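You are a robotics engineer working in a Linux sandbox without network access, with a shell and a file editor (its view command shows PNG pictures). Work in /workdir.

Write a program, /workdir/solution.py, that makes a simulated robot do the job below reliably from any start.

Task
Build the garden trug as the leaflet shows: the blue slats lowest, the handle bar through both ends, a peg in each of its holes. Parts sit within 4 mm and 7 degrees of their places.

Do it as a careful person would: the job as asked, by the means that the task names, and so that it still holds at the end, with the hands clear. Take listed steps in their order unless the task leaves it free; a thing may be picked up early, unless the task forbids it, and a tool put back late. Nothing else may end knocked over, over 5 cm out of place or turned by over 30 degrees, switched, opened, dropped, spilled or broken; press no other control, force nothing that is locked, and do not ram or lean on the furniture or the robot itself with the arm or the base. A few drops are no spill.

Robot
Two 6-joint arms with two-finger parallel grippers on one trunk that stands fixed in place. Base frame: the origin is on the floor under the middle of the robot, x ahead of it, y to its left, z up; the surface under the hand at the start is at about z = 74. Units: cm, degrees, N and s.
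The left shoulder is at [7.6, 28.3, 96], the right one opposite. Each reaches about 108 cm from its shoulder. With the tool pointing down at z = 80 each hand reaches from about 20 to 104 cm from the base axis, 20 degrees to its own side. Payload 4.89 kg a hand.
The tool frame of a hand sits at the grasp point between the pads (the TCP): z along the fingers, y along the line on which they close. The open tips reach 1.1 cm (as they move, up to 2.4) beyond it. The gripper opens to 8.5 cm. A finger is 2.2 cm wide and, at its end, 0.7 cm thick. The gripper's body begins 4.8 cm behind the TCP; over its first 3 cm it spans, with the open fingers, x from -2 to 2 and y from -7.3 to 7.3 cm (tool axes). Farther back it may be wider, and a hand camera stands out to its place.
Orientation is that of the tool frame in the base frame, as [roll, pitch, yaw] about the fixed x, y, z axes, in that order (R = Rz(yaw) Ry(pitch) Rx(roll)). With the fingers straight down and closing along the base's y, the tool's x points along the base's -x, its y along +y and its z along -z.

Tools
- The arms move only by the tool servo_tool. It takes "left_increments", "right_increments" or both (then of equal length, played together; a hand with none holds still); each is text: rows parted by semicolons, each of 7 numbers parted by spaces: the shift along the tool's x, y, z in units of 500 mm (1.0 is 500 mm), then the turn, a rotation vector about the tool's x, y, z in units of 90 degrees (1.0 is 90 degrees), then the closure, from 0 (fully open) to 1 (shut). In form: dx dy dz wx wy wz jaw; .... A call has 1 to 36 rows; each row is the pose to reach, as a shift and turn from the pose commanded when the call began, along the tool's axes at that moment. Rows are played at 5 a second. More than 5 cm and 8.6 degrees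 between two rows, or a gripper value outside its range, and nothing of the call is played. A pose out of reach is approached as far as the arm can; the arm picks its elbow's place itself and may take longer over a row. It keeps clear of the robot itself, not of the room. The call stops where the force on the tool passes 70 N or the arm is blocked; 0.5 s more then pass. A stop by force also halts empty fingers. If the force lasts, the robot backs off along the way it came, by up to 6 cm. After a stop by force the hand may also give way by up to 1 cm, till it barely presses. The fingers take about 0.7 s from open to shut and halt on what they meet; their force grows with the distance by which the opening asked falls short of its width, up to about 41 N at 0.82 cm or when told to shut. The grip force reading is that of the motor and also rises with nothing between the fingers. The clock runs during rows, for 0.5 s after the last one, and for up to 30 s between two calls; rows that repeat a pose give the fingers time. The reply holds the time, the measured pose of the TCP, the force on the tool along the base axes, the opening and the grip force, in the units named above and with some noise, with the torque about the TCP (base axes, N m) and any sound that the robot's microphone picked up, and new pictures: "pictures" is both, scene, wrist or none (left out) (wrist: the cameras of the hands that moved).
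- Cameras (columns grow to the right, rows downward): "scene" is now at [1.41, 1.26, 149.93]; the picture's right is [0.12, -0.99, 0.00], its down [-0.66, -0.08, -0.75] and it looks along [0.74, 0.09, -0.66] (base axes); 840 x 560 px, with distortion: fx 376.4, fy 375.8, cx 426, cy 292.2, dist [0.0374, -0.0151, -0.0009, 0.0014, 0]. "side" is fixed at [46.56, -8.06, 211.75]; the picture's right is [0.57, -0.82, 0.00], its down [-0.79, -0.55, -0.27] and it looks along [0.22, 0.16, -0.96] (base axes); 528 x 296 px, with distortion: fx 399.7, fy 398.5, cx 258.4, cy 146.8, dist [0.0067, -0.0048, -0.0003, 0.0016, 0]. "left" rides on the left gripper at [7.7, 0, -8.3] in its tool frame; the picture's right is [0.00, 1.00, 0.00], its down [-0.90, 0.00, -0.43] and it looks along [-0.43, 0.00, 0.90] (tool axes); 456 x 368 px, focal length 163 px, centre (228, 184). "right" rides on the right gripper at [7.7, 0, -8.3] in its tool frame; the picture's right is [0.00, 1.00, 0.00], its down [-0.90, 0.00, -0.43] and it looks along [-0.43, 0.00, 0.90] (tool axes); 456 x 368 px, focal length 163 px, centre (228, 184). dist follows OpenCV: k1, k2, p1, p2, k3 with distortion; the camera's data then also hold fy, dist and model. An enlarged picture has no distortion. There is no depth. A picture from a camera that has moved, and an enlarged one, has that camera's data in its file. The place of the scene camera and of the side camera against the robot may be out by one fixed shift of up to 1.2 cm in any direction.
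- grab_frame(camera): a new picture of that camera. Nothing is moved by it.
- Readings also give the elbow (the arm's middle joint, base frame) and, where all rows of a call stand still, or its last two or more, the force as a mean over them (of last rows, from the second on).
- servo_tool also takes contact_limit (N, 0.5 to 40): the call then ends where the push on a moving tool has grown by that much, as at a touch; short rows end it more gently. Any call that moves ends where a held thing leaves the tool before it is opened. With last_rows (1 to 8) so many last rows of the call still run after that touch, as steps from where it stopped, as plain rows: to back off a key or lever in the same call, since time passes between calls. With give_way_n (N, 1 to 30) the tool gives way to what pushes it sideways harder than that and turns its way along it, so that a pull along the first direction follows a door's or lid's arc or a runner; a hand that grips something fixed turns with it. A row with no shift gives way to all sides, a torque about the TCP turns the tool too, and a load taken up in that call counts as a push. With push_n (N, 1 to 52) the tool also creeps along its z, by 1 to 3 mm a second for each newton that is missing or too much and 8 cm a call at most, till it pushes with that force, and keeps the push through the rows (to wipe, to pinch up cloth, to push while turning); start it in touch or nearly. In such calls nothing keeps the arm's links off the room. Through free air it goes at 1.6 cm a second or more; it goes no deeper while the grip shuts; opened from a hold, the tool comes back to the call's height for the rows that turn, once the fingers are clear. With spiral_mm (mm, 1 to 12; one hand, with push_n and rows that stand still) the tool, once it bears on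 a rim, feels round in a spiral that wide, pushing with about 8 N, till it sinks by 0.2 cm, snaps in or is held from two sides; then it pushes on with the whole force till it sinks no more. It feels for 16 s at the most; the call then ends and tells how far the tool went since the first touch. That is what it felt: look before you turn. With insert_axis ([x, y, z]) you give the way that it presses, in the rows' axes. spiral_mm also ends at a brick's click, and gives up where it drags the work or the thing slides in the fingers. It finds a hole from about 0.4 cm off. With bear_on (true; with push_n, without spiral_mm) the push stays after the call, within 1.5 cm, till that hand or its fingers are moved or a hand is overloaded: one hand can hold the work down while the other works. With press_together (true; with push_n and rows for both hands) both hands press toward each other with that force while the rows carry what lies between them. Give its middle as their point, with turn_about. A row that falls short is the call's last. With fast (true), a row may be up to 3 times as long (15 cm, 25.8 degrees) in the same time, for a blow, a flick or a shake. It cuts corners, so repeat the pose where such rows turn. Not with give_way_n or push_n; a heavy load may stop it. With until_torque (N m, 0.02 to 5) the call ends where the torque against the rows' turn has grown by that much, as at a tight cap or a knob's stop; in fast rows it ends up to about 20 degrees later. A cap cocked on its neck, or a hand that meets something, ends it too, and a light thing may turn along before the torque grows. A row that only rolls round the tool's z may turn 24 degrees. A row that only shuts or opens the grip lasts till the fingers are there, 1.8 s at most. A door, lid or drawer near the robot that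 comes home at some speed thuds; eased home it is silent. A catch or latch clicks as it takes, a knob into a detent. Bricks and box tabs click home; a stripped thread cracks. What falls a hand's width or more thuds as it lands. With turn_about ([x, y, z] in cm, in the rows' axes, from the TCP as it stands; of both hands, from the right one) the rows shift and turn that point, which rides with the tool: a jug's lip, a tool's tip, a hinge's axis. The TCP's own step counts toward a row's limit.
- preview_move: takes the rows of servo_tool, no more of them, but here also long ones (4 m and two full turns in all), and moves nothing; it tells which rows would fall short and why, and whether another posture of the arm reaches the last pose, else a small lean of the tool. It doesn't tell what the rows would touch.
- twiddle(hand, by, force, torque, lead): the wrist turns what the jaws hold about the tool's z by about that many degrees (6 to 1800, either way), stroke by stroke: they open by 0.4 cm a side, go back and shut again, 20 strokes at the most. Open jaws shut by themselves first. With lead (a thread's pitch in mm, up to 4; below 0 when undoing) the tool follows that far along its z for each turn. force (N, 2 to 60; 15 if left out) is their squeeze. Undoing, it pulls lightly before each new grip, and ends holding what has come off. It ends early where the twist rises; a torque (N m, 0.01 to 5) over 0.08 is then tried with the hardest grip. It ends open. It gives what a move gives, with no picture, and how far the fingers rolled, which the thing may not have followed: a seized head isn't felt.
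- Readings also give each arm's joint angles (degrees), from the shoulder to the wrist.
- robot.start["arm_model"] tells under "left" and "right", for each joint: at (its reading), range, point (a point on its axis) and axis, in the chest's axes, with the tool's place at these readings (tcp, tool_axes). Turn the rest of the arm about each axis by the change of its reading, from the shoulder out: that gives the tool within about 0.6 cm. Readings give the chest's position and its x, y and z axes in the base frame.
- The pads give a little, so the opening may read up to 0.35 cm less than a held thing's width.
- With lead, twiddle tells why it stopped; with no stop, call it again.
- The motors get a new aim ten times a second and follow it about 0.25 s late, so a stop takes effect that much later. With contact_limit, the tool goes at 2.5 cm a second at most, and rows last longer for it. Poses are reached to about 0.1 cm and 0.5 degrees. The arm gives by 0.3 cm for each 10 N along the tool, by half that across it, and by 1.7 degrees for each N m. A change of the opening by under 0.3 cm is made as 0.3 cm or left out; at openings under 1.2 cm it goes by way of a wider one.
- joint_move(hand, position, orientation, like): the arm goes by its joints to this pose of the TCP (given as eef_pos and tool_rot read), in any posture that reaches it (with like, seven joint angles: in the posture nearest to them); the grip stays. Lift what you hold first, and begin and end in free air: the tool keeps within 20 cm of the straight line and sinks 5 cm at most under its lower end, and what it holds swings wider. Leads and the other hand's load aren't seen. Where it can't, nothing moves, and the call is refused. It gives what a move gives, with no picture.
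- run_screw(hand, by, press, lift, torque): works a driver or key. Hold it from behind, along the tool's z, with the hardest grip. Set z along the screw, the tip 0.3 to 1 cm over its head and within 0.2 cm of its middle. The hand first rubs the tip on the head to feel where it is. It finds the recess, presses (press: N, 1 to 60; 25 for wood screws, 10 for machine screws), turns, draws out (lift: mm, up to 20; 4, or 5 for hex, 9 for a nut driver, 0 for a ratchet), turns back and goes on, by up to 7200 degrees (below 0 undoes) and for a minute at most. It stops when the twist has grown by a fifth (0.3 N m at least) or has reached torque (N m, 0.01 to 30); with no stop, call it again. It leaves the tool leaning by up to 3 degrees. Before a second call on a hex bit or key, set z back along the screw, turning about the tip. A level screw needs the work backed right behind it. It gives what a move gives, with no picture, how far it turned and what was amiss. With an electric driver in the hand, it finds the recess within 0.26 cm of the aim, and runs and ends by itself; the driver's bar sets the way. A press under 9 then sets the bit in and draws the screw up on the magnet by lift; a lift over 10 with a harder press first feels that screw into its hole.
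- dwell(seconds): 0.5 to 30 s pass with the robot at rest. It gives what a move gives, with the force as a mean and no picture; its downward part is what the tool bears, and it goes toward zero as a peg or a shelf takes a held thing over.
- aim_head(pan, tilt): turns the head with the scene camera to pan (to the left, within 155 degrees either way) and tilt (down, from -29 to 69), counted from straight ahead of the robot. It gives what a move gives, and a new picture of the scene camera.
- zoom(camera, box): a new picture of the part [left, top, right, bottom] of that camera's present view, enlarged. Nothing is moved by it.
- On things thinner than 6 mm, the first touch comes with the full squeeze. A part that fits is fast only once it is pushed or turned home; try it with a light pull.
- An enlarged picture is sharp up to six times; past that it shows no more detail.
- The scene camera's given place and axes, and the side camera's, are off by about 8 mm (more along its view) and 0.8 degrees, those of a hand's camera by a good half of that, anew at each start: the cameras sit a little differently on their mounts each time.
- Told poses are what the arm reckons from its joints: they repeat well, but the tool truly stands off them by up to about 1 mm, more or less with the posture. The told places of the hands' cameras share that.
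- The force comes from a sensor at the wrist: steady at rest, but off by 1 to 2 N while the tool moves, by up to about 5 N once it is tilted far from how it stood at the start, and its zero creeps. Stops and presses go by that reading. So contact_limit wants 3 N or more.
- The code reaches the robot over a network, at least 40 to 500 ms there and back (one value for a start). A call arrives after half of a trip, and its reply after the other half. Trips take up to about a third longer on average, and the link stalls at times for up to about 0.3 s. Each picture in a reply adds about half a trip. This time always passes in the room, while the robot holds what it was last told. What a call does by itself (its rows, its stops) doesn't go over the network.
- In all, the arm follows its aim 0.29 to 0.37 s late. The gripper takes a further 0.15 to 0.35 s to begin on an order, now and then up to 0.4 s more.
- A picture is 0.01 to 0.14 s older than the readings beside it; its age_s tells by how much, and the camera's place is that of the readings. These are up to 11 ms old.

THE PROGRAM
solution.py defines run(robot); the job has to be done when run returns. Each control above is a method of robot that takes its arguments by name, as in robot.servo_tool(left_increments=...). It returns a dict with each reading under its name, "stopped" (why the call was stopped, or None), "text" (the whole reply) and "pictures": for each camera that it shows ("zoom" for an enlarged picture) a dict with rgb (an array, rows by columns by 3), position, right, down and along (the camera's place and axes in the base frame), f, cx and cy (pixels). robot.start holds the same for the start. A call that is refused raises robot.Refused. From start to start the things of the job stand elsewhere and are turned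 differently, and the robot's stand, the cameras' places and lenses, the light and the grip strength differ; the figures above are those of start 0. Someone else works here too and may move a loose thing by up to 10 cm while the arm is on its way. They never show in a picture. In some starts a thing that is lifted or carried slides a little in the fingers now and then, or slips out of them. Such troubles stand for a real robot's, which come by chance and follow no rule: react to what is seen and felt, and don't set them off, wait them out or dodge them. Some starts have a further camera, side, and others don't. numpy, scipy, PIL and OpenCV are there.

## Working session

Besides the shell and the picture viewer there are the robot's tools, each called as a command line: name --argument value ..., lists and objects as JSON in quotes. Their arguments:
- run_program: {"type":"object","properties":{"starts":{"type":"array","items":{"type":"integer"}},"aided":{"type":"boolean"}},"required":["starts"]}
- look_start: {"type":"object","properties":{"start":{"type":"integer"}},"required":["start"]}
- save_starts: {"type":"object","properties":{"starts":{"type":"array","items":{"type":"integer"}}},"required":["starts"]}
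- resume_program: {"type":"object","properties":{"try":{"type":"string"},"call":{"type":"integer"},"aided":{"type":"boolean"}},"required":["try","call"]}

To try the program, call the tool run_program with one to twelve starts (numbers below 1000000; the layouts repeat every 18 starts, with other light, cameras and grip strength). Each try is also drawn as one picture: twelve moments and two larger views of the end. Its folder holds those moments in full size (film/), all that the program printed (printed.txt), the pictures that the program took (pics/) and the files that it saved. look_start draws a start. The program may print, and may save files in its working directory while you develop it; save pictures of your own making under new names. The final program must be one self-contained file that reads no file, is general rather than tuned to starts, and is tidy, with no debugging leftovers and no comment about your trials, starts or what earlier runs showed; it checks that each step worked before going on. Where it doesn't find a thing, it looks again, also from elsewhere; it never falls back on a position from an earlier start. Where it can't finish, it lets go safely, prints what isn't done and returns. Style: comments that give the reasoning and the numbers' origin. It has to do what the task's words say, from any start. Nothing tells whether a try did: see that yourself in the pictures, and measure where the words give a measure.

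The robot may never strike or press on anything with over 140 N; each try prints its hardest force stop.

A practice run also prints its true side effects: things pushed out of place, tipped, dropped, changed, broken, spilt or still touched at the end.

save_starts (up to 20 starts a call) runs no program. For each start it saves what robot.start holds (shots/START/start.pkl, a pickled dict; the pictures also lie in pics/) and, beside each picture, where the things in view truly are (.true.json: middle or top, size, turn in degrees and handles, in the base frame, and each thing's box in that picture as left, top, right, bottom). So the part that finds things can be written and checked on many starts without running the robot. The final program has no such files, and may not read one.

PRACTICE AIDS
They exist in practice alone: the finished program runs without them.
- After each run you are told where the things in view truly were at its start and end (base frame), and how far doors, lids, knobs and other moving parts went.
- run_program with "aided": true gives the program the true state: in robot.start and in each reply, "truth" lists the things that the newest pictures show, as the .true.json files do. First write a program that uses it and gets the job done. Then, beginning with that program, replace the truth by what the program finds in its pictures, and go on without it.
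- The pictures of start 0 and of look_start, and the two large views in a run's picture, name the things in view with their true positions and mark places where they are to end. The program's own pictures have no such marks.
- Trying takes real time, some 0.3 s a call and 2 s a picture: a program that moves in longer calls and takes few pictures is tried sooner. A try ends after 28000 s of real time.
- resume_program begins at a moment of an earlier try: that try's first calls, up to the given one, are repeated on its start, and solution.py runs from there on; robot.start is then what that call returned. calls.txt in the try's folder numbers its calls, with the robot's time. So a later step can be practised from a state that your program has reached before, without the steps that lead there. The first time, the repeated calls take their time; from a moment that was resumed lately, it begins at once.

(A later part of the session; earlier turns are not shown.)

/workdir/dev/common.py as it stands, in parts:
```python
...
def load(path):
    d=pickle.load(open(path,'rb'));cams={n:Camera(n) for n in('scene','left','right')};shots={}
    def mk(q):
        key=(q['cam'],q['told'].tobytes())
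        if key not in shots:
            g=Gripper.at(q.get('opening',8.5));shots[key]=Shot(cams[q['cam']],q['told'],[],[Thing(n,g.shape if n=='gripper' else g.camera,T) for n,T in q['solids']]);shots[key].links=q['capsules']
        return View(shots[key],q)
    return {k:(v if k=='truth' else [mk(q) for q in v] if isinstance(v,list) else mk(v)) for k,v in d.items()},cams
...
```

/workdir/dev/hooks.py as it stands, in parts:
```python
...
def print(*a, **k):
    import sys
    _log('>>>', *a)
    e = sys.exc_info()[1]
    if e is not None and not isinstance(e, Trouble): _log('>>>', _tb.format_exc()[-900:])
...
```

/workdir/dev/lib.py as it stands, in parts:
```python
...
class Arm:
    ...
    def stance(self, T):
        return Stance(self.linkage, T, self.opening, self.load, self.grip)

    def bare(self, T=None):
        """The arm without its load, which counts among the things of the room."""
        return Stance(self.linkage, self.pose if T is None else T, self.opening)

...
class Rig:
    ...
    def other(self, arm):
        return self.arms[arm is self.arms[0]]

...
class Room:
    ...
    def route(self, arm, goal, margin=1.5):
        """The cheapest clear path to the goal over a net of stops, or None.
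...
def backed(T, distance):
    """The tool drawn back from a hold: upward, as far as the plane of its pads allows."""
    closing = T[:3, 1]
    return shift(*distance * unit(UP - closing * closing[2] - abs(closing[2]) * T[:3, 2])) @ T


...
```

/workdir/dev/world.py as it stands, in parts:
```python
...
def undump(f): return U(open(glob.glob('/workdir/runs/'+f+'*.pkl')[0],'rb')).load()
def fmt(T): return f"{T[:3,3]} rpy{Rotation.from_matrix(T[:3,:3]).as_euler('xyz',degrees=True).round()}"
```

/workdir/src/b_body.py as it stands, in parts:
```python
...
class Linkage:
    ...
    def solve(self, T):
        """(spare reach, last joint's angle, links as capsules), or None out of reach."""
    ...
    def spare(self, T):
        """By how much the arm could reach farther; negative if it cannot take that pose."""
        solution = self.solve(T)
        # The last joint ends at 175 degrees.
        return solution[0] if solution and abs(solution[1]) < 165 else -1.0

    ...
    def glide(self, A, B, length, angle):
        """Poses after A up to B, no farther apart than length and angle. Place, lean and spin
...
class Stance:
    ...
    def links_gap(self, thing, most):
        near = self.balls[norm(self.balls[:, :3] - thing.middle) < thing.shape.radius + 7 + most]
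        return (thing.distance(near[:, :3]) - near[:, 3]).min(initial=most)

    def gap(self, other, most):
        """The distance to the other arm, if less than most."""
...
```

```bash
cd /workdir; grep -E "^\[(29[4-9]|30[0-2])" runs/021_start22/log.txt | cut -c1-420; cd dev; cat > t_r5.py <<'E'
from world import *
for name in sys.argv[1:]:
    d=undump(name+'_route');job,arm,goal=d['job'],d['arm'],d['goal'];room=job.room;room.__dict__.setdefault('snags',[])
    o=job.rig.other(arm);oth=[o.bare()]
    print(name,arm.name,'load',arm.load and arm.load.name,'other',fmt(o.pose),o.load and o.load.name)
    for T in (arm.aim,goal):
        st=arm.stance(T);print('  END',fmt(T),'spare %.1f roll %.0f gap %.2f other %.2f'%(arm.linkage.spare(T),arm.linkage.solve(T)[1],room.gap(arm,st,oth),st.gap(oth[0],8)),[(t.name,round(float(g),2)) for t in room.things if (g:=min(st.links_gap(t,3)-1,*(x.gap(t,2) for x in st.hand+st.load)))<2])
    if '-v' in sys.argv[0] or len(sys.argv)==2:
        for k in range(2,30,3):
            T=backed(goal,k);st=arm.stance(T);print('   back',k,'spare %.1f gap %.2f other %.2f'%(arm.linkage.spare(T),room.gap(arm,st,oth),st.gap(oth[0],8)))
        for T in arm.linkage.glide(arm.aim,goal,5,10):
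            st=arm.stance(T);s=arm.linkage.solve(T);print('   glide',fmt(T),'spare %.1f roll %s gap %.2f'%(arm.linkage.spare(T),s and round(s[1]),room.gap(arm,st,oth)))
    t0=time.time();r=room.route(arm,goal);print('  ->',r and [T[:3,3].round().tolist() for T in r],round(time.time()-t0))
E
python3 t_r5.py 021_start22/d0244; ls ../runs/019_start[03]/*route* ../runs/020_start0/*route*
```

```text
[298   906s]  fit o055_confirm.jpg blue slat 0.88 d0.09 [53.92 21.93 74.35] rpy[-90.6   0.2 -90.6]
[298   906s]  fit o056_confirm.jpg blue slat 0.88 d0.09 [53.92 21.93 74.35] rpy[-90.6   0.2 -90.6]
[300   911s]   STOP servo_tool stopped in row 9 (left hand): the force on the tool changed by as much as was asked; the commanded pose now lies on the row's line, as far along as the tool got [('left', [-1.3, -0.3, 1.0], 5.6), ('right', [0.3, 0.0, -1.3], 2.72)]
[302   915s] lose blue slat [53.92 21.93 74.35] rpy[-90.6   0.2 -90.6]
[302   915s] >>> Trouble: the fingers met something on the way down to the blue slat.
021_start22/d0244 right load None other [61.4 10.9 84.5] rpy[135.   0.  30.] blue slat
  END [ 45. -48. 108.] rpy[180.   0. 180.] spare 36.5 roll -29 gap 0.65 other 8.00 []
  END [58.1  1.7 88. ] rpy[-135.    0.   30.] spare 24.1 roll 158 gap 1.69 other 4.19 []
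   back 2 spare 23.6 gap 1.95 other 4.45
   back 5 spare 22.7 gap 2.00 other 4.60
   back 8 spare 21.6 gap 2.00 other 6.89
   back 11 spare 20.4 gap 2.00 other 8.00
   back 14 spare 19.1 gap 2.00 other 8.00
   back 17 spare 17.7 gap 2.00 other 8.00
   back 20 spare 16.1 gap 2.00 other 8.00
   back 23 spare 14.5 gap 2.00 other 8.00
   back 26 spare 12.7 gap 2.00 other 8.00
   back 29 spare 10.9 gap 2.00 other 8.00
   glide [ 45.5 -46.2 107.3] rpy[ 179.   -1. -172.] spare 36.5 roll -34 gap 1.23
   glide [ 45.9 -44.4 106.6] rpy[ 177.   -1. -165.] spare 36.4 roll -39 gap 1.84
   glide [ 46.4 -42.7 105.9] rpy[ 175.   -1. -157.] spare 36.3 roll -45 gap 2.00
   glide [ 46.9 -40.9 105.1] rpy[ 174.   -0. -150.] spare 36.3 roll -50 gap 2.00
   glide [ 47.3 -39.1 104.4] rpy[ 172.    1. -143.] spare 36.1 roll -56 gap 2.00
   glide [ 47.8 -37.3 103.7] rpy[ 171.    2. -135.] spare 36.0 roll -62 gap 2.00
   glide [ 48.3 -35.6 103. ] rpy[ 170.    4. -128.] spare 35.8 roll -67 gap 2.00
   glide [ 48.7 -33.8 102.3] rpy[ 169.    6. -121.] spare 35.6 roll -73 gap 2.00
   glide [ 49.2 -32.  101.6] rpy[ 168.    9. -113.] spare 35.4 roll -79 gap 2.00
   glide [ 49.7 -30.2 100.9] rpy[ 168.   11. -106.] spare 35.1 roll -85 gap 2.00
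   glide [ 50.1 -28.5 100.1] rpy[169.  14. -99.] spare 34.9 roll -91 gap 2.00
   glide [ 50.6 -26.7  99.4] rpy[170.  17. -91.] spare 34.5 roll -98 gap 2.00
   glide [ 51.1 -24.9  98.7] rpy[172.  19. -84.] spare 34.2 roll -104 gap 2.00
   glide [ 51.5 -23.1  98. ] rpy[174.  22. -76.] spare 33.8 roll -110 gap 2.00
   glide [ 52.  -21.4  97.3] rpy[176.  24. -68.] spare 33.4 roll -116 gap 2.00
   glide [ 52.5 -19.6  96.6] rpy[180.  26. -60.] spare 32.9 roll -123 gap 2.00
   glide [ 52.9 -17.8  95.9] rpy[-176.   27.  -52.] spare 32.4 roll -129 gap 2.00
   glide [ 53.4 -16.   95.1] rpy[-172.   28.  -43.] spare 31.8 roll -136 gap 2.00
   glide [ 53.9 -14.3  94.4] rpy[-167.   28.  -34.] spare 31.3 roll -142 gap 2.00
   glide [ 54.3 -12.5  93.7] rpy[-163.   28.  -26.] spare 30.6 roll -149 gap 2.00
   glide [ 54.8 -10.7  93. ] rpy[-158.   26.  -17.] spare 30.0 roll -155 gap 2.00
   glide [55.3 -8.9 92.3] rpy[-153.   24.   -9.] spare 29.2 roll -162 gap 2.00
   glide [55.7 -7.2 91.6] rpy[-149.   22.   -1.] spare -1.0 roll -169 gap 2.00
   glide [56.2 -5.4 90.9] rpy[-145.   18.    6.] spare -1.0 roll -175 gap 2.00
   glide [56.7 -3.6 90.2] rpy[-142.   15.   13.] spare -1.0 roll 178 gap 2.00
   glide [57.1 -1.8 89.4] rpy[-139.   10.   19.] spare -1.0 roll 171 gap 2.00
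   glide [57.6 -0.1 88.7] rpy[-137.    5.   25.] spare 25.1 roll 164 gap 2.00
   glide [58.1  1.7 88. ] rpy[-135.    0.   30.] spare 24.1 roll 158 gap 1.69
  -> None 18
../runs/019_start0/d0109_route.pkl
../runs/019_start0/d0428_route.pkl
../runs/019_start3/d0266_route.pkl
../runs/019_start3/d0267_route.pkl
../runs/019_start3/d0268_route.pkl
../runs/020_start0/d0110_route.pkl
../runs/020_start0/d0350_route.pkl
```

```bash
cd /workdir; ls; wc -l src/*.py; cat dev/build.sh; cat src/b_body.py
```

```text
dev
pics
runs
shots
solution.py
src
start0
tmp
   340 src/a_geometry.py
   157 src/b_body.py
   453 src/c_vision.py
   156 src/d_arms.py
   217 src/e_room.py
   349 src/f_sight.py
   367 src/g_plan.py
   342 src/h_job.py
  2381 total
#!/bin/bash
# usage: build.sh [extra files]  -> lib.py (library only) and solution.py
cd /workdir; cat src/[a-z]_*.py > dev/lib.py; cat dev/lib.py "$@" > solution.py


# --------------------------------------------------------------------------------------------
# The robot's body
# --------------------------------------------------------------------------------------------

FULL_OPENING, FINGER_HALF = 8.5, 1.1
# Under this opening the fingers are empty: the thinnest hold, a peg's shank, reads 0.45 at least.
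EMPTY = 0.3
# The hand camera's told place in the tool frame: tilted by 25.5 degrees toward the fingers.
MOUNT = shift(7.69, 0, -8.365) @ turn("y", -25.5) @ turn("z", 90)
# Fingers down, camera toward the robot.
DOWN = turn("y", 180)


def fingertip(opening):
    """How far the tips reach beyond the TCP: 1.1 open and 2.4 shut, on the links' arc."""
    return 2.4 - 1.3 * (opening / FULL_OPENING) ** 2


class Gripper:
    """Boxes round the gripper at one opening, from the task's figures and from pictures."""
    made = {}

    @classmethod
    def at(cls, opening):
        opening = round(opening * 4) / 4
        if opening not in cls.made:
            cls.made[opening] = cls(opening)
        return cls.made[opening]

    def __init__(self, opening):
        tip, pad = fingertip(opening), opening / 2
        pieces = []
        for side in (-1, 1):
            def slab(half_width, inner, outer, z):
                return box((-half_width, half_width), (side * inner, side * outer), (z,))
            pieces.append(np.vstack([slab(1.1, pad, pad + 0.75, tip),
                                     slab(1.1, pad, pad + 1.4, tip - 1.8),
                                     slab(1.1, pad, pad + 1.6, tip - 3.8)]))
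            pieces.append(np.vstack([slab(1.4, pad + 0.3, pad + 2.0, tip - 3.8),
                                     slab(1.9, pad + 0.3, pad + 3.2, tip - 5.2),
                                     slab(2.0, 0.0, max(6.5, pad + 3.1), -6.5),
                                     slab(2.0, 0.0, 7.0, -10.0)]))
        pieces.append(np.vstack([box((-2, 2), (-3, 3), (-5.5,)), ring(3.9, -8.5, count=8),
                                 ring(4.2, -15.0, count=8)]))
        pieces.append(box((-6.2, -3.0), (-1.8, 1.8), (-14.5, -8.5)))
        self.shape = Shape(pieces, step=0.7)
        housing = put(MOUNT, box((-1.5, 1.5), (-1.5, 1.5), (-2.9, 0.1)))
        bracket = np.vstack([put(MOUNT, box((-0.8, 0.8), (0,), (-2.4, -1.0))),
                             box((3.0,), (-0.8, 0.8), (-14.0, -12.0))])
        self.camera = Shape([housing, bracket], step=0.7)

    def solids(self, T):
        return [Thing("gripper", self.shape, T), Thing("camera", self.camera, T)]


class Linkage:
    """Where an arm's joints are for a pose of its tool, in the posture that it starts in."""

    def __init__(self, start, hand):
        model = start["arm_model"][hand]
        chest = pose(np.array(start["chest axes"]).T, start["chest position"])
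        joints = put(chest, model["point"])
        sideways = chest[:3, :3] @ model["axis"][1]
        self.base = joints[0]
        self.offsets = (joints - self.base) @ sideways
        flat = joints - self.offsets[:, None] * sideways
        self.upper, self.fore = norm(flat[3] - flat[1]), norm(flat[4] - flat[3])
        tcp, along = put(chest, model["tcp"]), chest[:3, :3] @ model["tool_axes"][2]
        self.tool = (tcp - joints[5]) @ along
        self.wrist = norm(tcp - self.tool * along - joints[5])

    def solve(self, T):
        """(spare reach, last joint's angle, links as capsules), or None out of reach."""
        along = T[:3, 2]
        hub = T[:3, 3] - self.tool * along
        dx, dy = (hub - self.base)[:2]
        if np.hypot(dx, dy) < 25:
            return None
        pan = np.arctan2(dy, dx) - np.arcsin(self.offsets[5] / np.hypot(dx, dy))
        out = np.array([np.cos(pan), np.sin(pan), 0])
        sideways = np.array([-out[1], out[0], 0])
        forward = np.array([along[2] * -out[0], along[2] * -out[1], along @ out])
        # A tool within 17 degrees of the sideways axis locks the wrist.
        if norm(forward) < 0.3:
            return None
        forward = unit(forward)
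        knuckle = hub - self.wrist * forward
        span = knuckle - self.offsets[5] * sideways - self.base
        length = norm(span)
        spare = self.upper + self.fore - length
        if spare <= 0 or length < 25:
            return None
        share = (self.upper ** 2 - self.fore ** 2 + length ** 2) / (2 * length)
        rise = (span @ out * UP - span[2] * out) / length
        elbow = self.base + share * span / length + np.sqrt(self.upper ** 2 - share ** 2) * rise
        end = self.base + span
        inward = np.sign(self.offsets[5]) * sideways
        links = [(self.base + 13.8 * inward, elbow + 13.8 * inward, 6.5),
                 (elbow - 2 * inward, elbow + 15 * inward, 6.5), (elbow, end, 5.0),
                 (end - 2 * inward, knuckle, 4.6), (knuckle - 3 * forward, hub, 4.6),
                 (hub - 3 * along, hub + 10 * along, 4.4)]
        roll = np.degrees(np.arctan2(T[:3, 1] @ forward, -T[:3, 0] @ forward))
        return spare, roll, links

    def spare(self, T):
        """By how much the arm could reach farther; negative if it cannot take that pose."""
        solution = self.solve(T)
        # The last joint ends at 175 degrees.
        return solution[0] if solution and abs(solution[1]) < 165 else -1.0

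    def twisting(self, T):
        """How far the last joint is from the middle of its range: about 1 at its end."""
        return abs(self.solve(T)[1]) / 150

    def glide(self, A, B, length, angle):
        """Poses after A up to B, no farther apart than length and angle. Place, lean and spin
        change evenly; the spin goes the way round that does not cross the last joint's end."""
        ends = []
        for T in (A, B):
            lean = between(np.eye(4), swing(-UP, T[:3, 2]))[3:]
            spin = heading(twist(np.r_[0, 0, 0, -lean]) @ T @ DOWN)
            pan = np.degrees(np.arctan2(*(T[:3, 3] - self.base)[1::-1]))
            ends.append(np.r_[T[:3, 3], lean, pan + (spin - pan + 180) % 360 - 180])
        change = ends[1] - ends[0]
        count = int(max(norm(change[:3]) / length, np.hypot(*change[3:5]) / angle,
                        1.3 * norm(change[3:]) / angle)) + 1
        stages = [ends[0] + change * k / count for k in range(1, count + 1)]
        return [twist(stage[:6]) @ turn("z", stage[6]) @ DOWN for stage in stages]


class Stance:
    """An arm with its tool at one pose: solids for hand and load, and balls along its links."""

    def __init__(self, linkage, T, opening, load=None, grip=None):
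        self.hand, solution = Gripper.at(opening).solids(T), linkage.solve(T)
        self.load = [Thing("load", load.shape, T @ grip)] if load else []
        self.links = solution[2] if solution else []
        self.balls = np.vstack([np.zeros((0, 4))] + [
            np.linspace((*a, radius), (*b, radius), int(norm(b - a) / 3) + 2)
            for a, b, radius in self.links])

    def links_gap(self, thing, most):
        near = self.balls[norm(self.balls[:, :3] - thing.middle) < thing.shape.radius + 7 + most]
        return (thing.distance(near[:, :3]) - near[:, 3]).min(initial=most)

    def gap(self, other, most):
        """The distance to the other arm, if less than most."""
        spans = norm(self.balls[:, None, :3] - other.balls[:, :3])
        most = (spans - self.balls[:, 3:] - other.balls[:, 3]).min(initial=most)
        for a, b in ((self, other), (other, self)):
            for solid in a.hand + a.load:
                most = b.links_gap(solid, most)
        for a, b in itertools.product(self.hand + self.load, other.hand + other.load):
            most = a.gap(b, most)
        return most
```

```bash
cd /workdir; cat src/e_room.py; cat dev/t_r5.py; cat dev/ed.py
```

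```text
# --------------------------------------------------------------------------------------------
# Keeping clear
# --------------------------------------------------------------------------------------------

# With less spare reach than this the elbow is so straight that the arm no longer follows well.
LEAST_SPARE = 0.6
# The hand's model, which is a little too large, is planned to pass things at this distance.
LEAST_GAP = 0.15
# A fallen part could hardly be fetched from in or behind the trug, or from the leaflet's foot.
# These traps reach so far to either side of the thing, and begin so far before it.
TRAPS = {FRAME: (12, 6), LEAFLET: (27, 7)}


class Room:
    """The things on the table, and the poses and ways by which the arms keep clear of them."""

    def __init__(self, rig):
        self.rig, self.table, self.things = rig, None, []
        # Poses of the tool at which a grip has failed.
        self.snags = []

    @property
    def level(self):
        return self.table.pose[2, 3]

    def besides(self, *things):
        return [thing for thing in self.things if thing not in things]

    def above_table(self, points):
        """Which of the points have the table under them, 1 cm or more from its edge."""
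        return self.table.distance(points * (1, 1, 0) + self.table.middle * UP) < -1

    def gap(self, arm, stance, others, most=2.0, without=None):
        """The least clearance of a stance, up to most. The links' model is rough and they have
        to keep 1 cm more; the other arm, in each of its stances, has to keep 2.5 cm more."""
        solids = stance.hand + stance.load
        corners = np.vstack([solid.corners for solid in solids])
        if self.table:
            # The table's height is known better than any other measure. A wall may stand at
            # its left edge; on the right, the arms stay within 20 cm of their base at y = -42.
            edges = self.table.corners[:, 1]
            reach = np.vstack([stance.balls, np.c_[corners, np.zeros(len(corners))]])
            height = corners[:, 2].min() - self.level
            most = min(most, height + 0.5, 4 * height + LEAST_GAP,
                       (stance.balls[:, 2] - stance.balls[:, 3]).min(initial=999) - self.level - 1,
                       max(edges.max() - 2, 62) - (reach[:, 1] + reach[:, 3]).max(),
                       (reach[:, 1] - reach[:, 3]).min() - min(edges.min(), -62))
        for thing in self.things:
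            if thing not in (arm.load, without) and most > -1:
                most = stance.links_gap(thing, most + 1) - 1
                for solid in solids:
                    most = solid.gap(thing, most)
        for other in others:
            if most > 0:
                most = stance.gap(other, most + 2.5) - 2.5
        return most

    def strain(self, arm, poses, opening, others=(), without=None, slack=0.0):
        """How awkward the poses are for the empty hand: 0 with room all round, inf if barred."""
        spare = min(arm.linkage.spare(T) for T in poses)
        if spare < LEAST_SPARE - slack:
            return np.inf
        gap = 1.0
        for T in poses:
            gap = self.gap(arm, Stance(arm.linkage, T, opening), others, gap, without)
            if gap < LEAST_GAP - slack:
                return np.inf
        failures = sum(norm(poses[0][:3, 3] - snag[:3, 3]) < 1.5 for snag in self.snags)
        return 0.5 * max(0.0, 4 - spare) + 5 * (1 - gap) ** 2 + 6 * failures

    def route(self, arm, goal, margin=1.5):
        """The cheapest clear path to the goal over a net of stops, or None.

        Stops and legs are tested only when the cheapest path so far uses them.
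        """
        start, others = arm.aim, [self.rig.other(arm).bare()]
        ends = [(T[:3, 3], self.gap(arm, arm.stance(T), others, margin)) for T in (start, goal)]

        def clear(T):
            # Near its ends the path may be as tight as they are.
            need = min([margin] + [gap - 0.15 + 0.15 * max(0.0, norm(T[:3, 3] - place) - 4)
                                   for place, gap in ends])
            return (arm.linkage.spare(T) > 0.3
                    and self.gap(arm, arm.stance(T), others, margin) >= need - 1e-6)

        stops = np.array([start, goal, *self.stops(arm, start, goal)])
        costs, passed, places = self.leg_costs(arm, stops), {0, 1}, stops[:, :3, 3]
        for _ in range(500 if ends[1][1] > 0 else 0):
            before = dijkstra(costs, indices=0, return_predecessors=True)[1]
            if before[1] < 0:
                break
            path = [1]
            while path[0]:
                path.insert(0, before[path[0]])
            for item in (*path, *zip(path, path[1:])):
                if item in passed:
                    continue
                leg = isinstance(item, tuple)
                poses = arm.linkage.glide(*stops[list(item)], 1.5, 5) if leg else [stops[item]]
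                # Testing every third pose first finds a snag sooner.
                poses = poses[2::3] + poses[::3] + poses[1::3]
                snag = next(itertools.filterfalse(clear, poses), None)
                if snag is not None:
                    costs[item if leg else (slice(None), item)] = 0
                    # Other legs that pass there are likely to be barred too: they are tried later.
                    costs[line_distance(snag[:3, 3], places[:, None], places) < 2.5] *= 1.15
                    break
                passed.add(item)
            else:
                return list(stops[path[1:]])
        return None

    def stops(self, arm, start, goal):
        """Poses to pass through: over, between and beside the ends, and nearer to the arm's
        base, because the higher the hand, the shorter its reach."""
        glide = arm.linkage.glide(start, goal, 5, 5)
        halfway, low = glide[len(glide) // 2], min(start[2, 3], goal[2, 3])
        heights = np.unique(np.round([start[2, 3], goal[2, 3], goal[2, 3] + 5.3,
                                      *(low + np.arange(4, 33, 7))], 1))
        for T, attitudes in ((start, (start, halfway)), (halfway, (start, halfway, goal)),
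                             (goal, (halfway, goal))):
            home = unit((arm.linkage.base - T[:3, 3])[:2])
            asides = [back * home for back in (0, 4, 11, 22)]
            if arm.load:
                # A long load lies along the tool's x, and is often best moved that way.
                along = unit(T[:2, 0])
                asides += [way * step for way in (1, -1)
                           for step in (10 * along, 25 * along, along[::-1] * (10, -10))]
            for aside, z, attitude in itertools.product(asides, heights, attitudes):
                stop = pose(attitude[:3, :3], (*(T[:2, 3] + aside), z))
                if arm.linkage.spare(stop) > 0.5:
                    yield stop

    def leg_costs(self, arm, stops):
        """What each leg between two stops costs (0: not to be used).

        An empty hand keeps above the frame's height, where nothing that someone moves can get
        in its way. A load is carried low and over the table, so that it has not far to fall,
        and as little as can be over the traps.
        """
        places = stops[:, :3, 3]
        cosines = (np.einsum("aij,bij->ab", stops[:, :3, :3], stops[:, :3, :3]) - 1) / 2
        lengths = norm(places[:, None] - places) + 6 * np.arccos(np.clip(cosines, -1, 1))
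        weights = np.ones_like(lengths)
        if arm.load:
            places = (stops @ arm.grip)[:, :3, 3]
        for share in (0.1, 0.3, 0.5, 0.7, 0.9) if self.table else ():
            points = (places[:, None] * (1 - share) + places * share).reshape(-1, 3)
            height = points[:, 2] - self.level
            if arm.load:
                extra = height / 10 + 8 * ~self.above_table(points)
                for thing in (thing for thing in self.things if thing.shape in TRAPS):
                    (x, y, _), (side, front) = put(inv(thing.pose), points).T, TRAPS[thing.shape]
                    extra += 5 * ((abs(x) < side) & (y * np.sign(thing.pose[0, 1]) > -front))
            else:
                extra = 2.0 * (height < WALL_TOP + 4)
            weights += extra.reshape(lengths.shape) / 5
        return lengths * weights + 5

    def go(self, arm, goal, margin=1.5):
        """Take the hand to the goal; an idle arm that is in the way is sent aside."""
        other = self.rig.other(arm)
        path = self.route(arm, goal, margin)
        if path is None and not other.load and apart(other.pose, other.rest)[0] > 1:
            self.travel(other, self.route(other, other.rest))
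            path = self.route(arm, goal, margin)
        self.travel(arm, path or self.route(arm, goal, 0.5))

    def travel(self, arm, path):
        if path is None:
            raise Trouble(f"the {arm.name} arm has no clear way")
        # A loaded hand goes at 11 cm/s, an empty one at 20.
        stopped = self.rig.move(arm, path, pace=2.2 if arm.load else 4.0)
        if stopped or apart(arm.pose, path[-1])[0] > 1:
            raise Trouble(f"the {arm.name} arm did not get through: {stopped}")

    def park(self):
        """Both hands to the side, where they hide nothing from the head's camera."""
        for arm in self.rig.arms:
            if apart(arm.pose, arm.rest)[0] > 1:
                self.go(arm, arm.rest)

    def outlook(self, arm, points, hiders, merit, others=(), margin=2.0):
        """Take the hand to where its camera sees the points past the hiders, if it can.

        merit(direction, distance, T) rates a line of sight; the share of the points that show
        counts too. others are the stances that the other arm is going to take.
        """
        others = [*others, self.rig.other(arm).bare()]
        target = (points.min(0) + points.max(0)) / 2
        lines = []
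        for distance, lean, spin in itertools.product((22, 29, 36, 45), (0, 18, 35, 50),
                                                      range(-150, 151, 30)):
            for azimuth in range(0, 360, 40) if lean else (0,):
                R = turn("z", azimuth) @ turn("y", lean) @ turn("z", spin - azimuth) @ DOWN
                # The fingers fill the lower part of the picture. What lies 6 cm off the tool's
                # axis, on the camera's side, shows above them.
                T = shift(*target) @ R @ shift(-6, 0, -MOUNT[2, 3] - distance)
                lines.append((merit(R[:3, 2], distance, T) - abs(spin) / 900, T))
        rated = []
        for worth, T in sorted(lines, key=lambda line: -line[0]):
            if len(rated) > 60 or len(rated) > 5 and worth < max(rated, key=lambda r: r[0])[0]:
                break
            if arm.linkage.spare(T) < 2:
                continue
            stance = arm.stance(T)
            if (min(solid.corners[:, 2].min() for solid in stance.hand) > self.level + WALL_TOP + 1
                    and self.gap(arm, stance, others, margin) >= margin - 1e-6):
                shown = self.rig.blank(arm, T, others[:1]).shows(points, hiders)
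                rated.append((worth - 3 * (1 - shown.mean()), T))
        for _, T in sorted(rated, key=lambda line: -line[0])[:3]:
            if path := self.route(arm, T, margin):
                self.travel(arm, path)
                return True
        return False
from world import *
for name in sys.argv[1:]:
    d=undump(name+'_route');job,arm,goal=d['job'],d['arm'],d['goal'];room=job.room;room.__dict__.setdefault('snags',[])
    o=job.rig.other(arm);oth=[o.bare()]
    print(name,arm.name,'load',arm.load and arm.load.name,'other',fmt(o.pose),o.load and o.load.name)
    for T in (arm.aim,goal):
        st=arm.stance(T);print('  END',fmt(T),'spare %.1f roll %.0f gap %.2f other %.2f'%(arm.linkage.spare(T),arm.linkage.solve(T)[1],room.gap(arm,st,oth),st.gap(oth[0],8)),[(t.name,round(float(g),2)) for t in room.things if (g:=min(st.links_gap(t,3)-1,*(x.gap(t,2) for x in st.hand+st.load)))<2])
    if '-v' in sys.argv[0] or len(sys.argv)==2:
        for k in range(2,30,3):
            T=backed(goal,k);st=arm.stance(T);print('   back',k,'spare %.1f gap %.2f other %.2f'%(arm.linkage.spare(T),room.gap(arm,st,oth),st.gap(oth[0],8)))
        for T in arm.linkage.glide(arm.aim,goal,5,10):
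            st=arm.stance(T);s=arm.linkage.solve(T);print('   glide',fmt(T),'spare %.1f roll %s gap %.2f'%(arm.linkage.spare(T),s and round(s[1]),room.gap(arm,st,oth)))
    t0=time.time();r=room.route(arm,goal);print('  ->',r and [T[:3,3].round().tolist() for T in r],round(time.time()-t0))
def sub(path, old, new):
    path='/workdir/src/'+[f for f in __import__('os').listdir('/workdir/src') if f.startswith(path)][0] if len(path)==1 else path
    s=open(path).read(); assert s.count(old)==1,(path,old,s.count(old)); open(path,'w').write(s.replace(old,new))
def cut(path, start, end, new):
    path='/workdir/src/'+[f for f in __import__('os').listdir('/workdir/src') if f.startswith(path)][0] if len(path)==1 else path
    s=open(path).read(); assert s.count(start)==1,(path,start,s.count(start)); i=s.index(start); j=s.index(end,i) if end else len(s)
    open(path,'w').write(s[:i]+new+s[j:])
```

```bash
cd /workdir; cat src/g_plan.py
```

```text
# --------------------------------------------------------------------------------------------
# Grips, and the ways of the parts into their places
# --------------------------------------------------------------------------------------------

# The open fingers clear a part by this much on each side when they take it, when they take it
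# in a tight spot, and when they let it go.
TAKING, TIGHT, LEAVING = 0.9, 0.35, 0.55
# The hand looks at a part from this far above its hold.
HOVER = 5.0


class Hold:
    """A way to hold a part: the tool's pose in the part's frame, and the width between the pads.

    use tells how far it gets the part: "fit" into its place, "pass" only to the other hand,
    "shift" only to another spot on the table.
    """

    def __init__(self, tool, width, cost=0.0, use="fit", play=TAKING):
        self.tool, self.width, self.cost, self.use = tool, width, cost, use
        self.opening = width + 2 * play

    def tight(self):
        return Hold(self.tool, self.width, self.cost + 4, self.use, TIGHT)


def pinch(corner, lean, width, spin=0):
    """The tool's pose with the fingertips' lower corner level with that frame's origin. It leans
    about the line on which the pads close, so that these stay flat on the part."""
    tips = corner @ shift(z=FINGER_HALF * abs(np.sin(np.radians(lean))))
    return tips @ turn("y", lean) @ turn("z", spin) @ DOWN @ shift(z=-fingertip(width))


def slat_holds():
    # By its faces, the tips reach 2.3 cm down a slat: 3 mm short of the rack's rails.
    _, thick, wide = SLAT_HALF
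    for along, lean in itertools.product(range(-8, 9, 2), range(-30, 31, 10)):
        yield Hold(pinch(shift(along, 0, wide - 2.3), lean, 2 * thick), 2 * thick,
                   abs(along) / 4 + abs(lean) / 12)
    # One that lies flat is taken by its edges, with the tips 2 mm above the table.
    for along, lean in itertools.product((0, -3.5, 3.5, -7, 7, -9.3, 9.3), (0, -12, 12, -24, 24)):
        yield Hold(pinch(turn("x", 90) @ shift(along, 0, 0.2 - thick), lean, 2 * wide), 2 * wide,
                   abs(along) / 8 + abs(lean) / 8, "pass")


def bar_holds():
    # The bar's last 3.2 cm stay outside the frame, so it is held 1.3 from its end. The tips
    # stay 3 mm above the table.
    width, depth = 2 * BAR_SIDE, 0.3 - BAR_SIDE
    for lean, spin in itertools.product((8, 15, 25), (0, 180)):
        yield Hold(pinch(shift(1.3 - BAR_HALF, 0, depth), -lean, width, spin), width,
                   abs(lean - 15) / 15)
    # With its holes turned sideways, or its end out of reach, it has to change hands.
    for roll, along, lean in itertools.product((0, 90), (0, -6, 6, -12, 12), (0, -20, 20)):
        yield Hold(pinch(turn("x", roll) @ shift(along, 0, depth), lean, width), width,
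                   abs(along) / 8 + abs(lean) / 12, "pass")


def peg_holds():
    # A peg's head ends 1.5 mm from the wall, so the fingers may take it off their middle. With
    # the steep leans the tips end 2 mm above the table when the peg lies on its side.
    head = 2 * HEAD_RADIUS
    sides = [(lean, side) for lean in (0, -15, 15, -30, 30) for side in (0, -0.5, 0.5)]
    sides += [(sign * lean, sign * (FINGER_HALF * np.cos(np.radians(lean)) - 0.6))
              for lean in (45, 55) for sign in (-1, 1)]
    for lean, side in sides:
        yield Hold(pinch(shift(side, 0, PEG_NECK + 0.45), lean, head), head,
                   abs(lean) / 20 + abs(side))
    # One that lies in a tight spot is taken by its head, its neck, its shank or its two ends.
    lying = turn("y", 90) @ shift(z=0.2 - HEAD_RADIUS)
    grips = ((1.6, 0, head), (0.4, 0, head), (-1.2, 0, 2 * SHANK_RADIUS), (0, 90, 2 * PEG_HALF))
    for rank, (along, yaw, width) in enumerate(grips):
        for lean, spin in itertools.product((0, -20, 20, -35, 35), (0, 180)):
            yield Hold(pinch(shift(z=along) @ lying @ turn("z", yaw), lean, width, spin), width,
                       3 + rank + abs(lean) / 20, "shift")


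@functools.cache
def holds(shape):
    """The holds to choose from, the best first: near the part's middle and upright."""
    found = list({BAR: bar_holds, PEG: peg_holds}.get(shape, slat_holds)())
    return sorted(found + [hold.tight() for hold in found], key=lambda hold: hold.cost)


def rough_holds(part, level):
    """Holds from straight above for a slat or bar that leans on something, by whatever edges
    stick out. They are good enough to lay it down square elsewhere."""
    length = part.pose[:3, 0]
    if part.shape is PEG or abs(length[2]) > 0.7:
        return []
    above = shift(*part.middle) @ spanned(length, np.cross(UP, length))
    section = put(inv(above), part.corners)
    width, found = np.ptp(section[:, 1]), []
    for along in np.linspace(1.4 - part.shape.half[0], part.shape.half[0] - 1.4, 7):
        depth = min(-section[:, 2].min(), 2.0, put(above, (along, 0, 0))[2] - level - 0.25)
        found += [Hold(inv(part.pose) @ pinch(above @ shift(along, 0, -depth), 0, width, spin),
                       width, 1 + abs(along) / 8, "shift") for spin in (0, 180)]
    return found + [hold.tight() for hold in found]


def twins(shape, T):
    """The poses that look the same as T. A peg may be turned any way about its axis."""
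    if shape is PEG:
        T = nearest_twin(PEG, T, turn("y", -90) if abs(T[2, 2]) < 0.9 else np.eye(4))
        return [T @ turn("z", spin) for spin in range(0, 360, 15)]
    return [T @ twin for twin in shape.turns]


def backed(T, distance):
    """The tool drawn back from a hold: upward, as far as the plane of its pads allows."""
    closing = T[:3, 1]
    return shift(*distance * unit(UP - closing * closing[2] - abs(closing[2]) * T[:3, 2])) @ T


def descent(T):
    """Poses on the hand's way down to a hold."""
    return [T, backed(T, HOVER / 2), backed(T, HOVER)]


class Way:
    """How a part goes in: its poses against the host, from free air to where it is let go.

    With each pose comes the point of the part that has to be right there, since the hand's
    attitude can only be set to a quarter of a degree. The mouth is where it gets narrow.
    """

    def __init__(self, poses, keys, mouth, cost=0.0, begun=None):
        self.poses, self.keys, self.mouth, self.cost = poses, keys, mouth, cost
        # The whole way, if this is only the rest of it.
        self.begun = begun

    def rest_from(self, T):
        """What is left of the way for a part at T, from 1 cm back; None if it is not on it."""
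        first = self.poses[0]
        direction = unit(self.poses[-1][:3, 3] - first[:3, 3])
        marks = [(P[:3, 3] - first[:3, 3]) @ direction for P in self.poses]
        gone = (T[:3, 3] - first[:3, 3]) @ direction
        distance, angle = apart(shift(*gone * direction) @ first, T)
        if not 1.5 < gone < marks[-1] + 1.5 or distance > 3 or angle > 25:
            return None
        here, ahead = shift(*(gone - 1) * direction) @ first, np.searchsorted(marks[:-1], gone - 1)
        return Way([here, *self.poses[ahead:]], [put(inv(here), self.mouth), *self.keys[ahead:]],
                   self.mouth, self.cost, self)


class Place:
    """A place in the trug: the shape that belongs there, its pose against the host, its ways in."""

    def __init__(self, name, shape, host, seat, ways):
        self.name, self.shape, self.host, self.seat, self.ways = name, shape, host, seat, ways
        self.part = None

    @property
    def pose(self):
        return self.host.pose @ self.seat

    def open_ways(self, T):
        """The ways for a part at T: if it is part way in, only the rest of that one."""
        local = inv(self.host.pose) @ T
        begun = [rest for way in self.ways if (rest := way.rest_from(local))]
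        return sorted(begun, key=lambda way: apart(way.poses[0], local)[1])[:1] or self.ways

    def begun_by(self, part):
        """Those of the part's look-alike poses in which it is on a way in already."""
        return [T for T in twins(part.shape, part.pose) if self.open_ways(T)[0].begun]


def slat_place(name, shape, frame, side, row):
    groove, half = shift(y=side * GROOVE_Y), SLAT_HALF[2]
    bottom = FLOOR + 2 * row * half
    # Above the grooves the sloping walls end at z = 13.9; the rails end at RAIL_TOP.
    halts = (14.6, RAIL_TOP + 0.7, bottom + 0.08)
    return Place(name, shape, frame, raised(groove, bottom + half), [
        Way([raised(groove, z + half) @ turn("z", spin) for z in halts],
            [(0, 0, -half)] * 3, (0, side * GROOVE_Y, RAIL_TOP)) for spin in (0, 180)])


def bar_place(frame):
    # The tip halts 1 cm before each wall. Once the bar is in the first window, the point at the
    # frame's middle is kept right, which shares an error of its direction between the two.
    tips = (-WALL_OUT - 1, WALL_IN - 1, BAR_HALF)
    return Place("the bar through both ends", BAR, frame, shift(z=WINDOW_Z), [
        Way([side @ shift(tip - BAR_HALF, 0, WINDOW_Z) for tip in tips],
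            [(BAR_HALF, 0, 0), (BAR_HALF - tips[1], 0, 0), (0, 0, 0)],
            put(side, (-WALL_OUT, 0, WINDOW_Z))) for side in (np.eye(4), turn("z", 180))])


def peg_place(bar, end):
    # The tip halts 2.7 and 0.6 cm above the bar, and 5 mm down the bore, just before the head
    # passes the wall's top. Where the fingers have no room beside the wall, they let the peg go
    # with its shank half in, and it sinks home.
    seat, shank = shift(end * BORE_X, 0, BAR_SIDE - PEG_NECK), PEG_HALF + PEG_NECK
    halts = (shank + 2.7, shank + 0.6, shank - 0.5)
    return Place("a peg in the bar", PEG, bar, seat, [
        Way([raised(seat, z) @ turn("z", spin) for z in (*halts, last)],
            [(0, 0, -PEG_HALF)] * 4, (end * BORE_X, 0, BAR_SIDE), cost)
        for last, cost in ((0.15, 0.0), (1.3, 2.0)) for spin in range(0, 360, 15)])


# --------------------------------------------------------------------------------------------
# Planning
# --------------------------------------------------------------------------------------------

# What it costs, in the terms of holds and strains, to pass a part on or to set it down first.
PASSING, SHIFTING = 9.0, 18.0


def cheapest(options):
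    return min(options, key=lambda option: option[0], default=(np.inf, None))


class Planner:
    """Chooses how a part gets to one place, with the room as it is now."""

    def __init__(self, room, place):
        self.room, self.rig, self.place, self.ways_in = room, room.rig, place, {}

    def way_in(self, arm, hold, ways=None, slack=0.0):
        """The easiest (strain, way) into the place with that hold."""
        if ways is None:
            if (arm, hold) not in self.ways_in:
                self.ways_in[arm, hold] = self.way_in(arm, hold, self.place.ways)
            return self.ways_in[arm, hold]
        best = (np.inf, None)
        for way in ways if hold.use == "fit" else ():
            if way.cost < best[0]:
                poses = [self.place.host.pose @ station @ hold.tool for station in way.poses]
                poses += [backed(poses[-1], 2), backed(poses[-1], 4)]
                strain = self.room.strain(arm, poses[::-1], hold.width + 2 * LEAVING, slack=slack)
                if strain < np.inf:
                    strain += way.cost + arm.linkage.twisting(poses[0])
                    best = cheapest([best, (strain, way)])
        return best

    def pick_up(self, part):
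        """The easiest (cost, arm, hold, pose of the part as the hold counts it, way in).

        Without a way in, the part has to be passed to the other hand or set down first.
        """
        best, poses = (np.inf,), self.place.begun_by(part) or twins(part.shape, part.pose)
        choices = [(hold, poses) for hold in holds(part.shape)]
        choices += [(hold, [part.pose]) for hold in rough_holds(part, self.room.level)]
        for (hold, poses), arm in itertools.product(choices, self.rig.arms):
            cost = hold.cost + norm(part.middle - arm.linkage.base) / 60
            for twin in poses:
                T = twin @ hold.tool
                least = cost + {"fit": 0.0, "pass": PASSING, "shift": SHIFTING}[hold.use]
                # A lying peg has to be between pads that close level.
                if least >= best[0] or T[2, 2] > -0.4 or part.shape is PEG and abs(T[2, 1]) > 0.2:
                    continue
                strain = self.room.strain(arm, descent(T), hold.opening)
                if least + strain >= best[0]:
                    continue
                ways = self.place.open_ways(twin)
                more, way = self.way_in(arm, hold, ways if ways[0].begun else None)
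                if way is None:
                    more = PASSING if any(self.partners(arm, hold)) else SHIFTING
                total = cost + strain + arm.linkage.twisting(T) + more
                best = cheapest([best, (total, arm, hold, twin, way)])
        return best

    def frees(self, part, step):
        """Whether the part can slide by that step, and then lies where a hand can get at it."""
        start, others = part.pose, self.room.besides(part)
        stages = [Thing(part.name, part.shape, shift(*share * step) @ start)
                  for share in np.linspace(0, 1, 7)]
        gaps = np.array([[stage.gap(thing, 0.3) for thing in others] for stage in stages])
        if ((gaps[1:] < np.maximum(gaps[0] - 0.1, -0.25)).any()
                or not self.room.above_table(stages[-1].corners).all()):
            return False
        part.pose = stages[-1].pose
        cost, part.pose = self.pick_up(part)[0], start
        return cost < np.inf

    def push(self, part):
        """For a part that lies too close to something for the fingers to get round it: (arm,
        poses of the shut fingers before and after they push it into the open), or None."""
        room, centre = self.room, put(part.pose, part.shape.pieces[0].mean(0))
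        axis = unit(part.pose[:3, part.shape.lengthwise] * (1, 1, 0) + 1e-6)
        for length, angle in itertools.product((4, 8, 12), range(0, 360, 15)):
            ahead = put(turn("z", angle), axis)
            if not self.frees(part, length * ahead):
                continue
            # The tips are 2 mm above the table, in line with the part's weight. They come down
            # 1.9 cm behind it and touch it after about 1 cm.
            line = centre - np.outer(np.arange(0, 20, 0.1), ahead)
            corner = shift(*line[part.distance(line) > 1.9][0, :2], room.level + 0.2)
            for lean, arm, yaw in itertools.product((0, -20, 20, -40, 40), self.rig.arms,
                                                    range(0, 360, 15)):
                T = pinch(corner @ turn("z", yaw), lean, 0)
                path = [shift(*gone * ahead) @ T for gone in np.linspace(0, length + 1, 7)]
                if (room.strain(arm, descent(T), 0) < 3
                        and room.strain(arm, [*path, backed(path[-1], HOVER)], 0, (), part) < 3):
                    return arm, T, path[-1]
        return None

    def partners(self, giver, own):
        """With the part in the giver's own hold: (turn by which a hold counts the part, hold) for
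        each way in which the other hand can take it over, 3 cm clear, and bring it in."""
        if own.use == "shift" or self.place.shape is PEG:
            return
        taker, hand = self.rig.other(giver), Gripper.at(own.width).solids(own.tool)
        fitting = (hold for hold in holds(self.place.shape) if self.way_in(taker, hold)[1])
        for hold in itertools.islice(fitting, 25):
            for twin in self.place.shape.turns:
                tool = twin @ hold.tool
                pairs = itertools.product(hand, Gripper.at(hold.opening).solids(tool))
                if tool[:3, 2] @ own.tool[:3, 2] > -0.3 and all(a.gap(b, 4) >= 3 for a, b in pairs):
                    yield twin, hold

    def spots(self, part, heights):
        """Points over the table before the robot, the nearest to the part first. They keep the
        part's length from the table's edge, and lie where both arms reach well."""
        points = box(range(54, 80, 5), range(-20, 36, 7), np.add(heights, self.room.level))
        points = points[[self.room.above_table(point + box((-5, 5), (-19, 19), (0,))).all()
                         for point in points]]
        return points[np.argsort(norm(points - part.middle) / 3 + norm(points - (62, 5, 70)))]

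    def meeting(self, giver, held):
        """How to pass the load on: (giver's pose, turn by which the hold counts the part, hold
        of the other hand), or None. The hands meet in a V, low over the table."""
        room, part, taker, own = self.room, giver.load, self.rig.other(giver), held.tool
        for twin, hold in self.partners(giver, held):
            tool, opening = twin @ hold.tool, hold.opening
            level = swing(unit(tool[:3, 2] + own[:3, 2]), -UP)
            for spot, yaw in itertools.product(self.spots(part, (9, 15, 23)), range(0, 360, 30)):
                P = shift(*spot) @ turn("z", yaw) @ level
                poses = [P @ tool, backed(P @ tool, HOVER)]
                # The arms must not cross.
                wrists = unit(put(P @ tool, (0, 0, -20)) - put(P @ own, (0, 0, -20)))
                if (wrists @ unit(taker.linkage.base - giver.linkage.base) < 0.4
                        or min(giver.linkage.spare(P @ own), *map(taker.linkage.spare, poses)) < 3):
                    continue
                stance, leaving = giver.stance(P @ own), backed(P @ own, HOVER)
                if (room.gap(giver, stance, ()) >= 1.5
                        and room.strain(taker, poses, opening, [giver.bare(P @ own)], part) < 2
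                        and room.strain(giver, [leaving], giver.opening,
                                        [Stance(taker.linkage, poses[0], opening)], part) < 2):
                    return P @ own, twin, hold
        return None

    def resting_pose(self, arm):
        """Where to set the load down: square on the table, with room all round. A slat or bar
        runs across before the robot; a lying peg points its tip away from it."""
        part, room = arm.load, self.room
        axis = arm.grip[:3, part.shape.lengthwise]
        # The tool leans so that the part's axis is level, unless it holds a peg upright.
        upright = part.shape is PEG and abs(axis[2]) > 0.8
        lean = np.degrees(np.arctan2(axis[2], axis[0])) * (abs(axis[1]) < 0.7) + 90 * upright
        level = DOWN @ turn("y", (lean + 90) % 180 - 90)
        direction = level[:3, 0] if upright else level[:3, :3] @ axis
        wanted = (180,) if part.shape is PEG else (90, -90)
        yaws = [yaw + off - np.degrees(np.arctan2(direction[1], direction[0]))
                for off in (0, -25, 25, -50, 50, 90, -90) for yaw in wanted]
        lowest = min(put(level @ arm.grip, part.shape.corners)[:, 2].min(),
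                     put(level, Gripper.at(arm.opening).shape.corners)[:, 2].min() - 0.1)
        for margin, yaw in itertools.product((4.0, 2.0, 1.0), yaws):
            for spot in self.spots(part, (0.1,)):
                T = turn("z", yaw) @ level
                T[:3, 3] = (*(spot - put(T, arm.grip[:3, 3]))[:2], spot[2] - lowest)
                there = Thing(part.name, part.shape, T @ arm.grip)
                if (all(there.gap(thing, margin) >= margin for thing in room.besides(part))
                        and room.strain(arm, [T, raised(T, HOVER)], arm.opening + 2 * LEAVING) < 3):
                    return T
        return None
```

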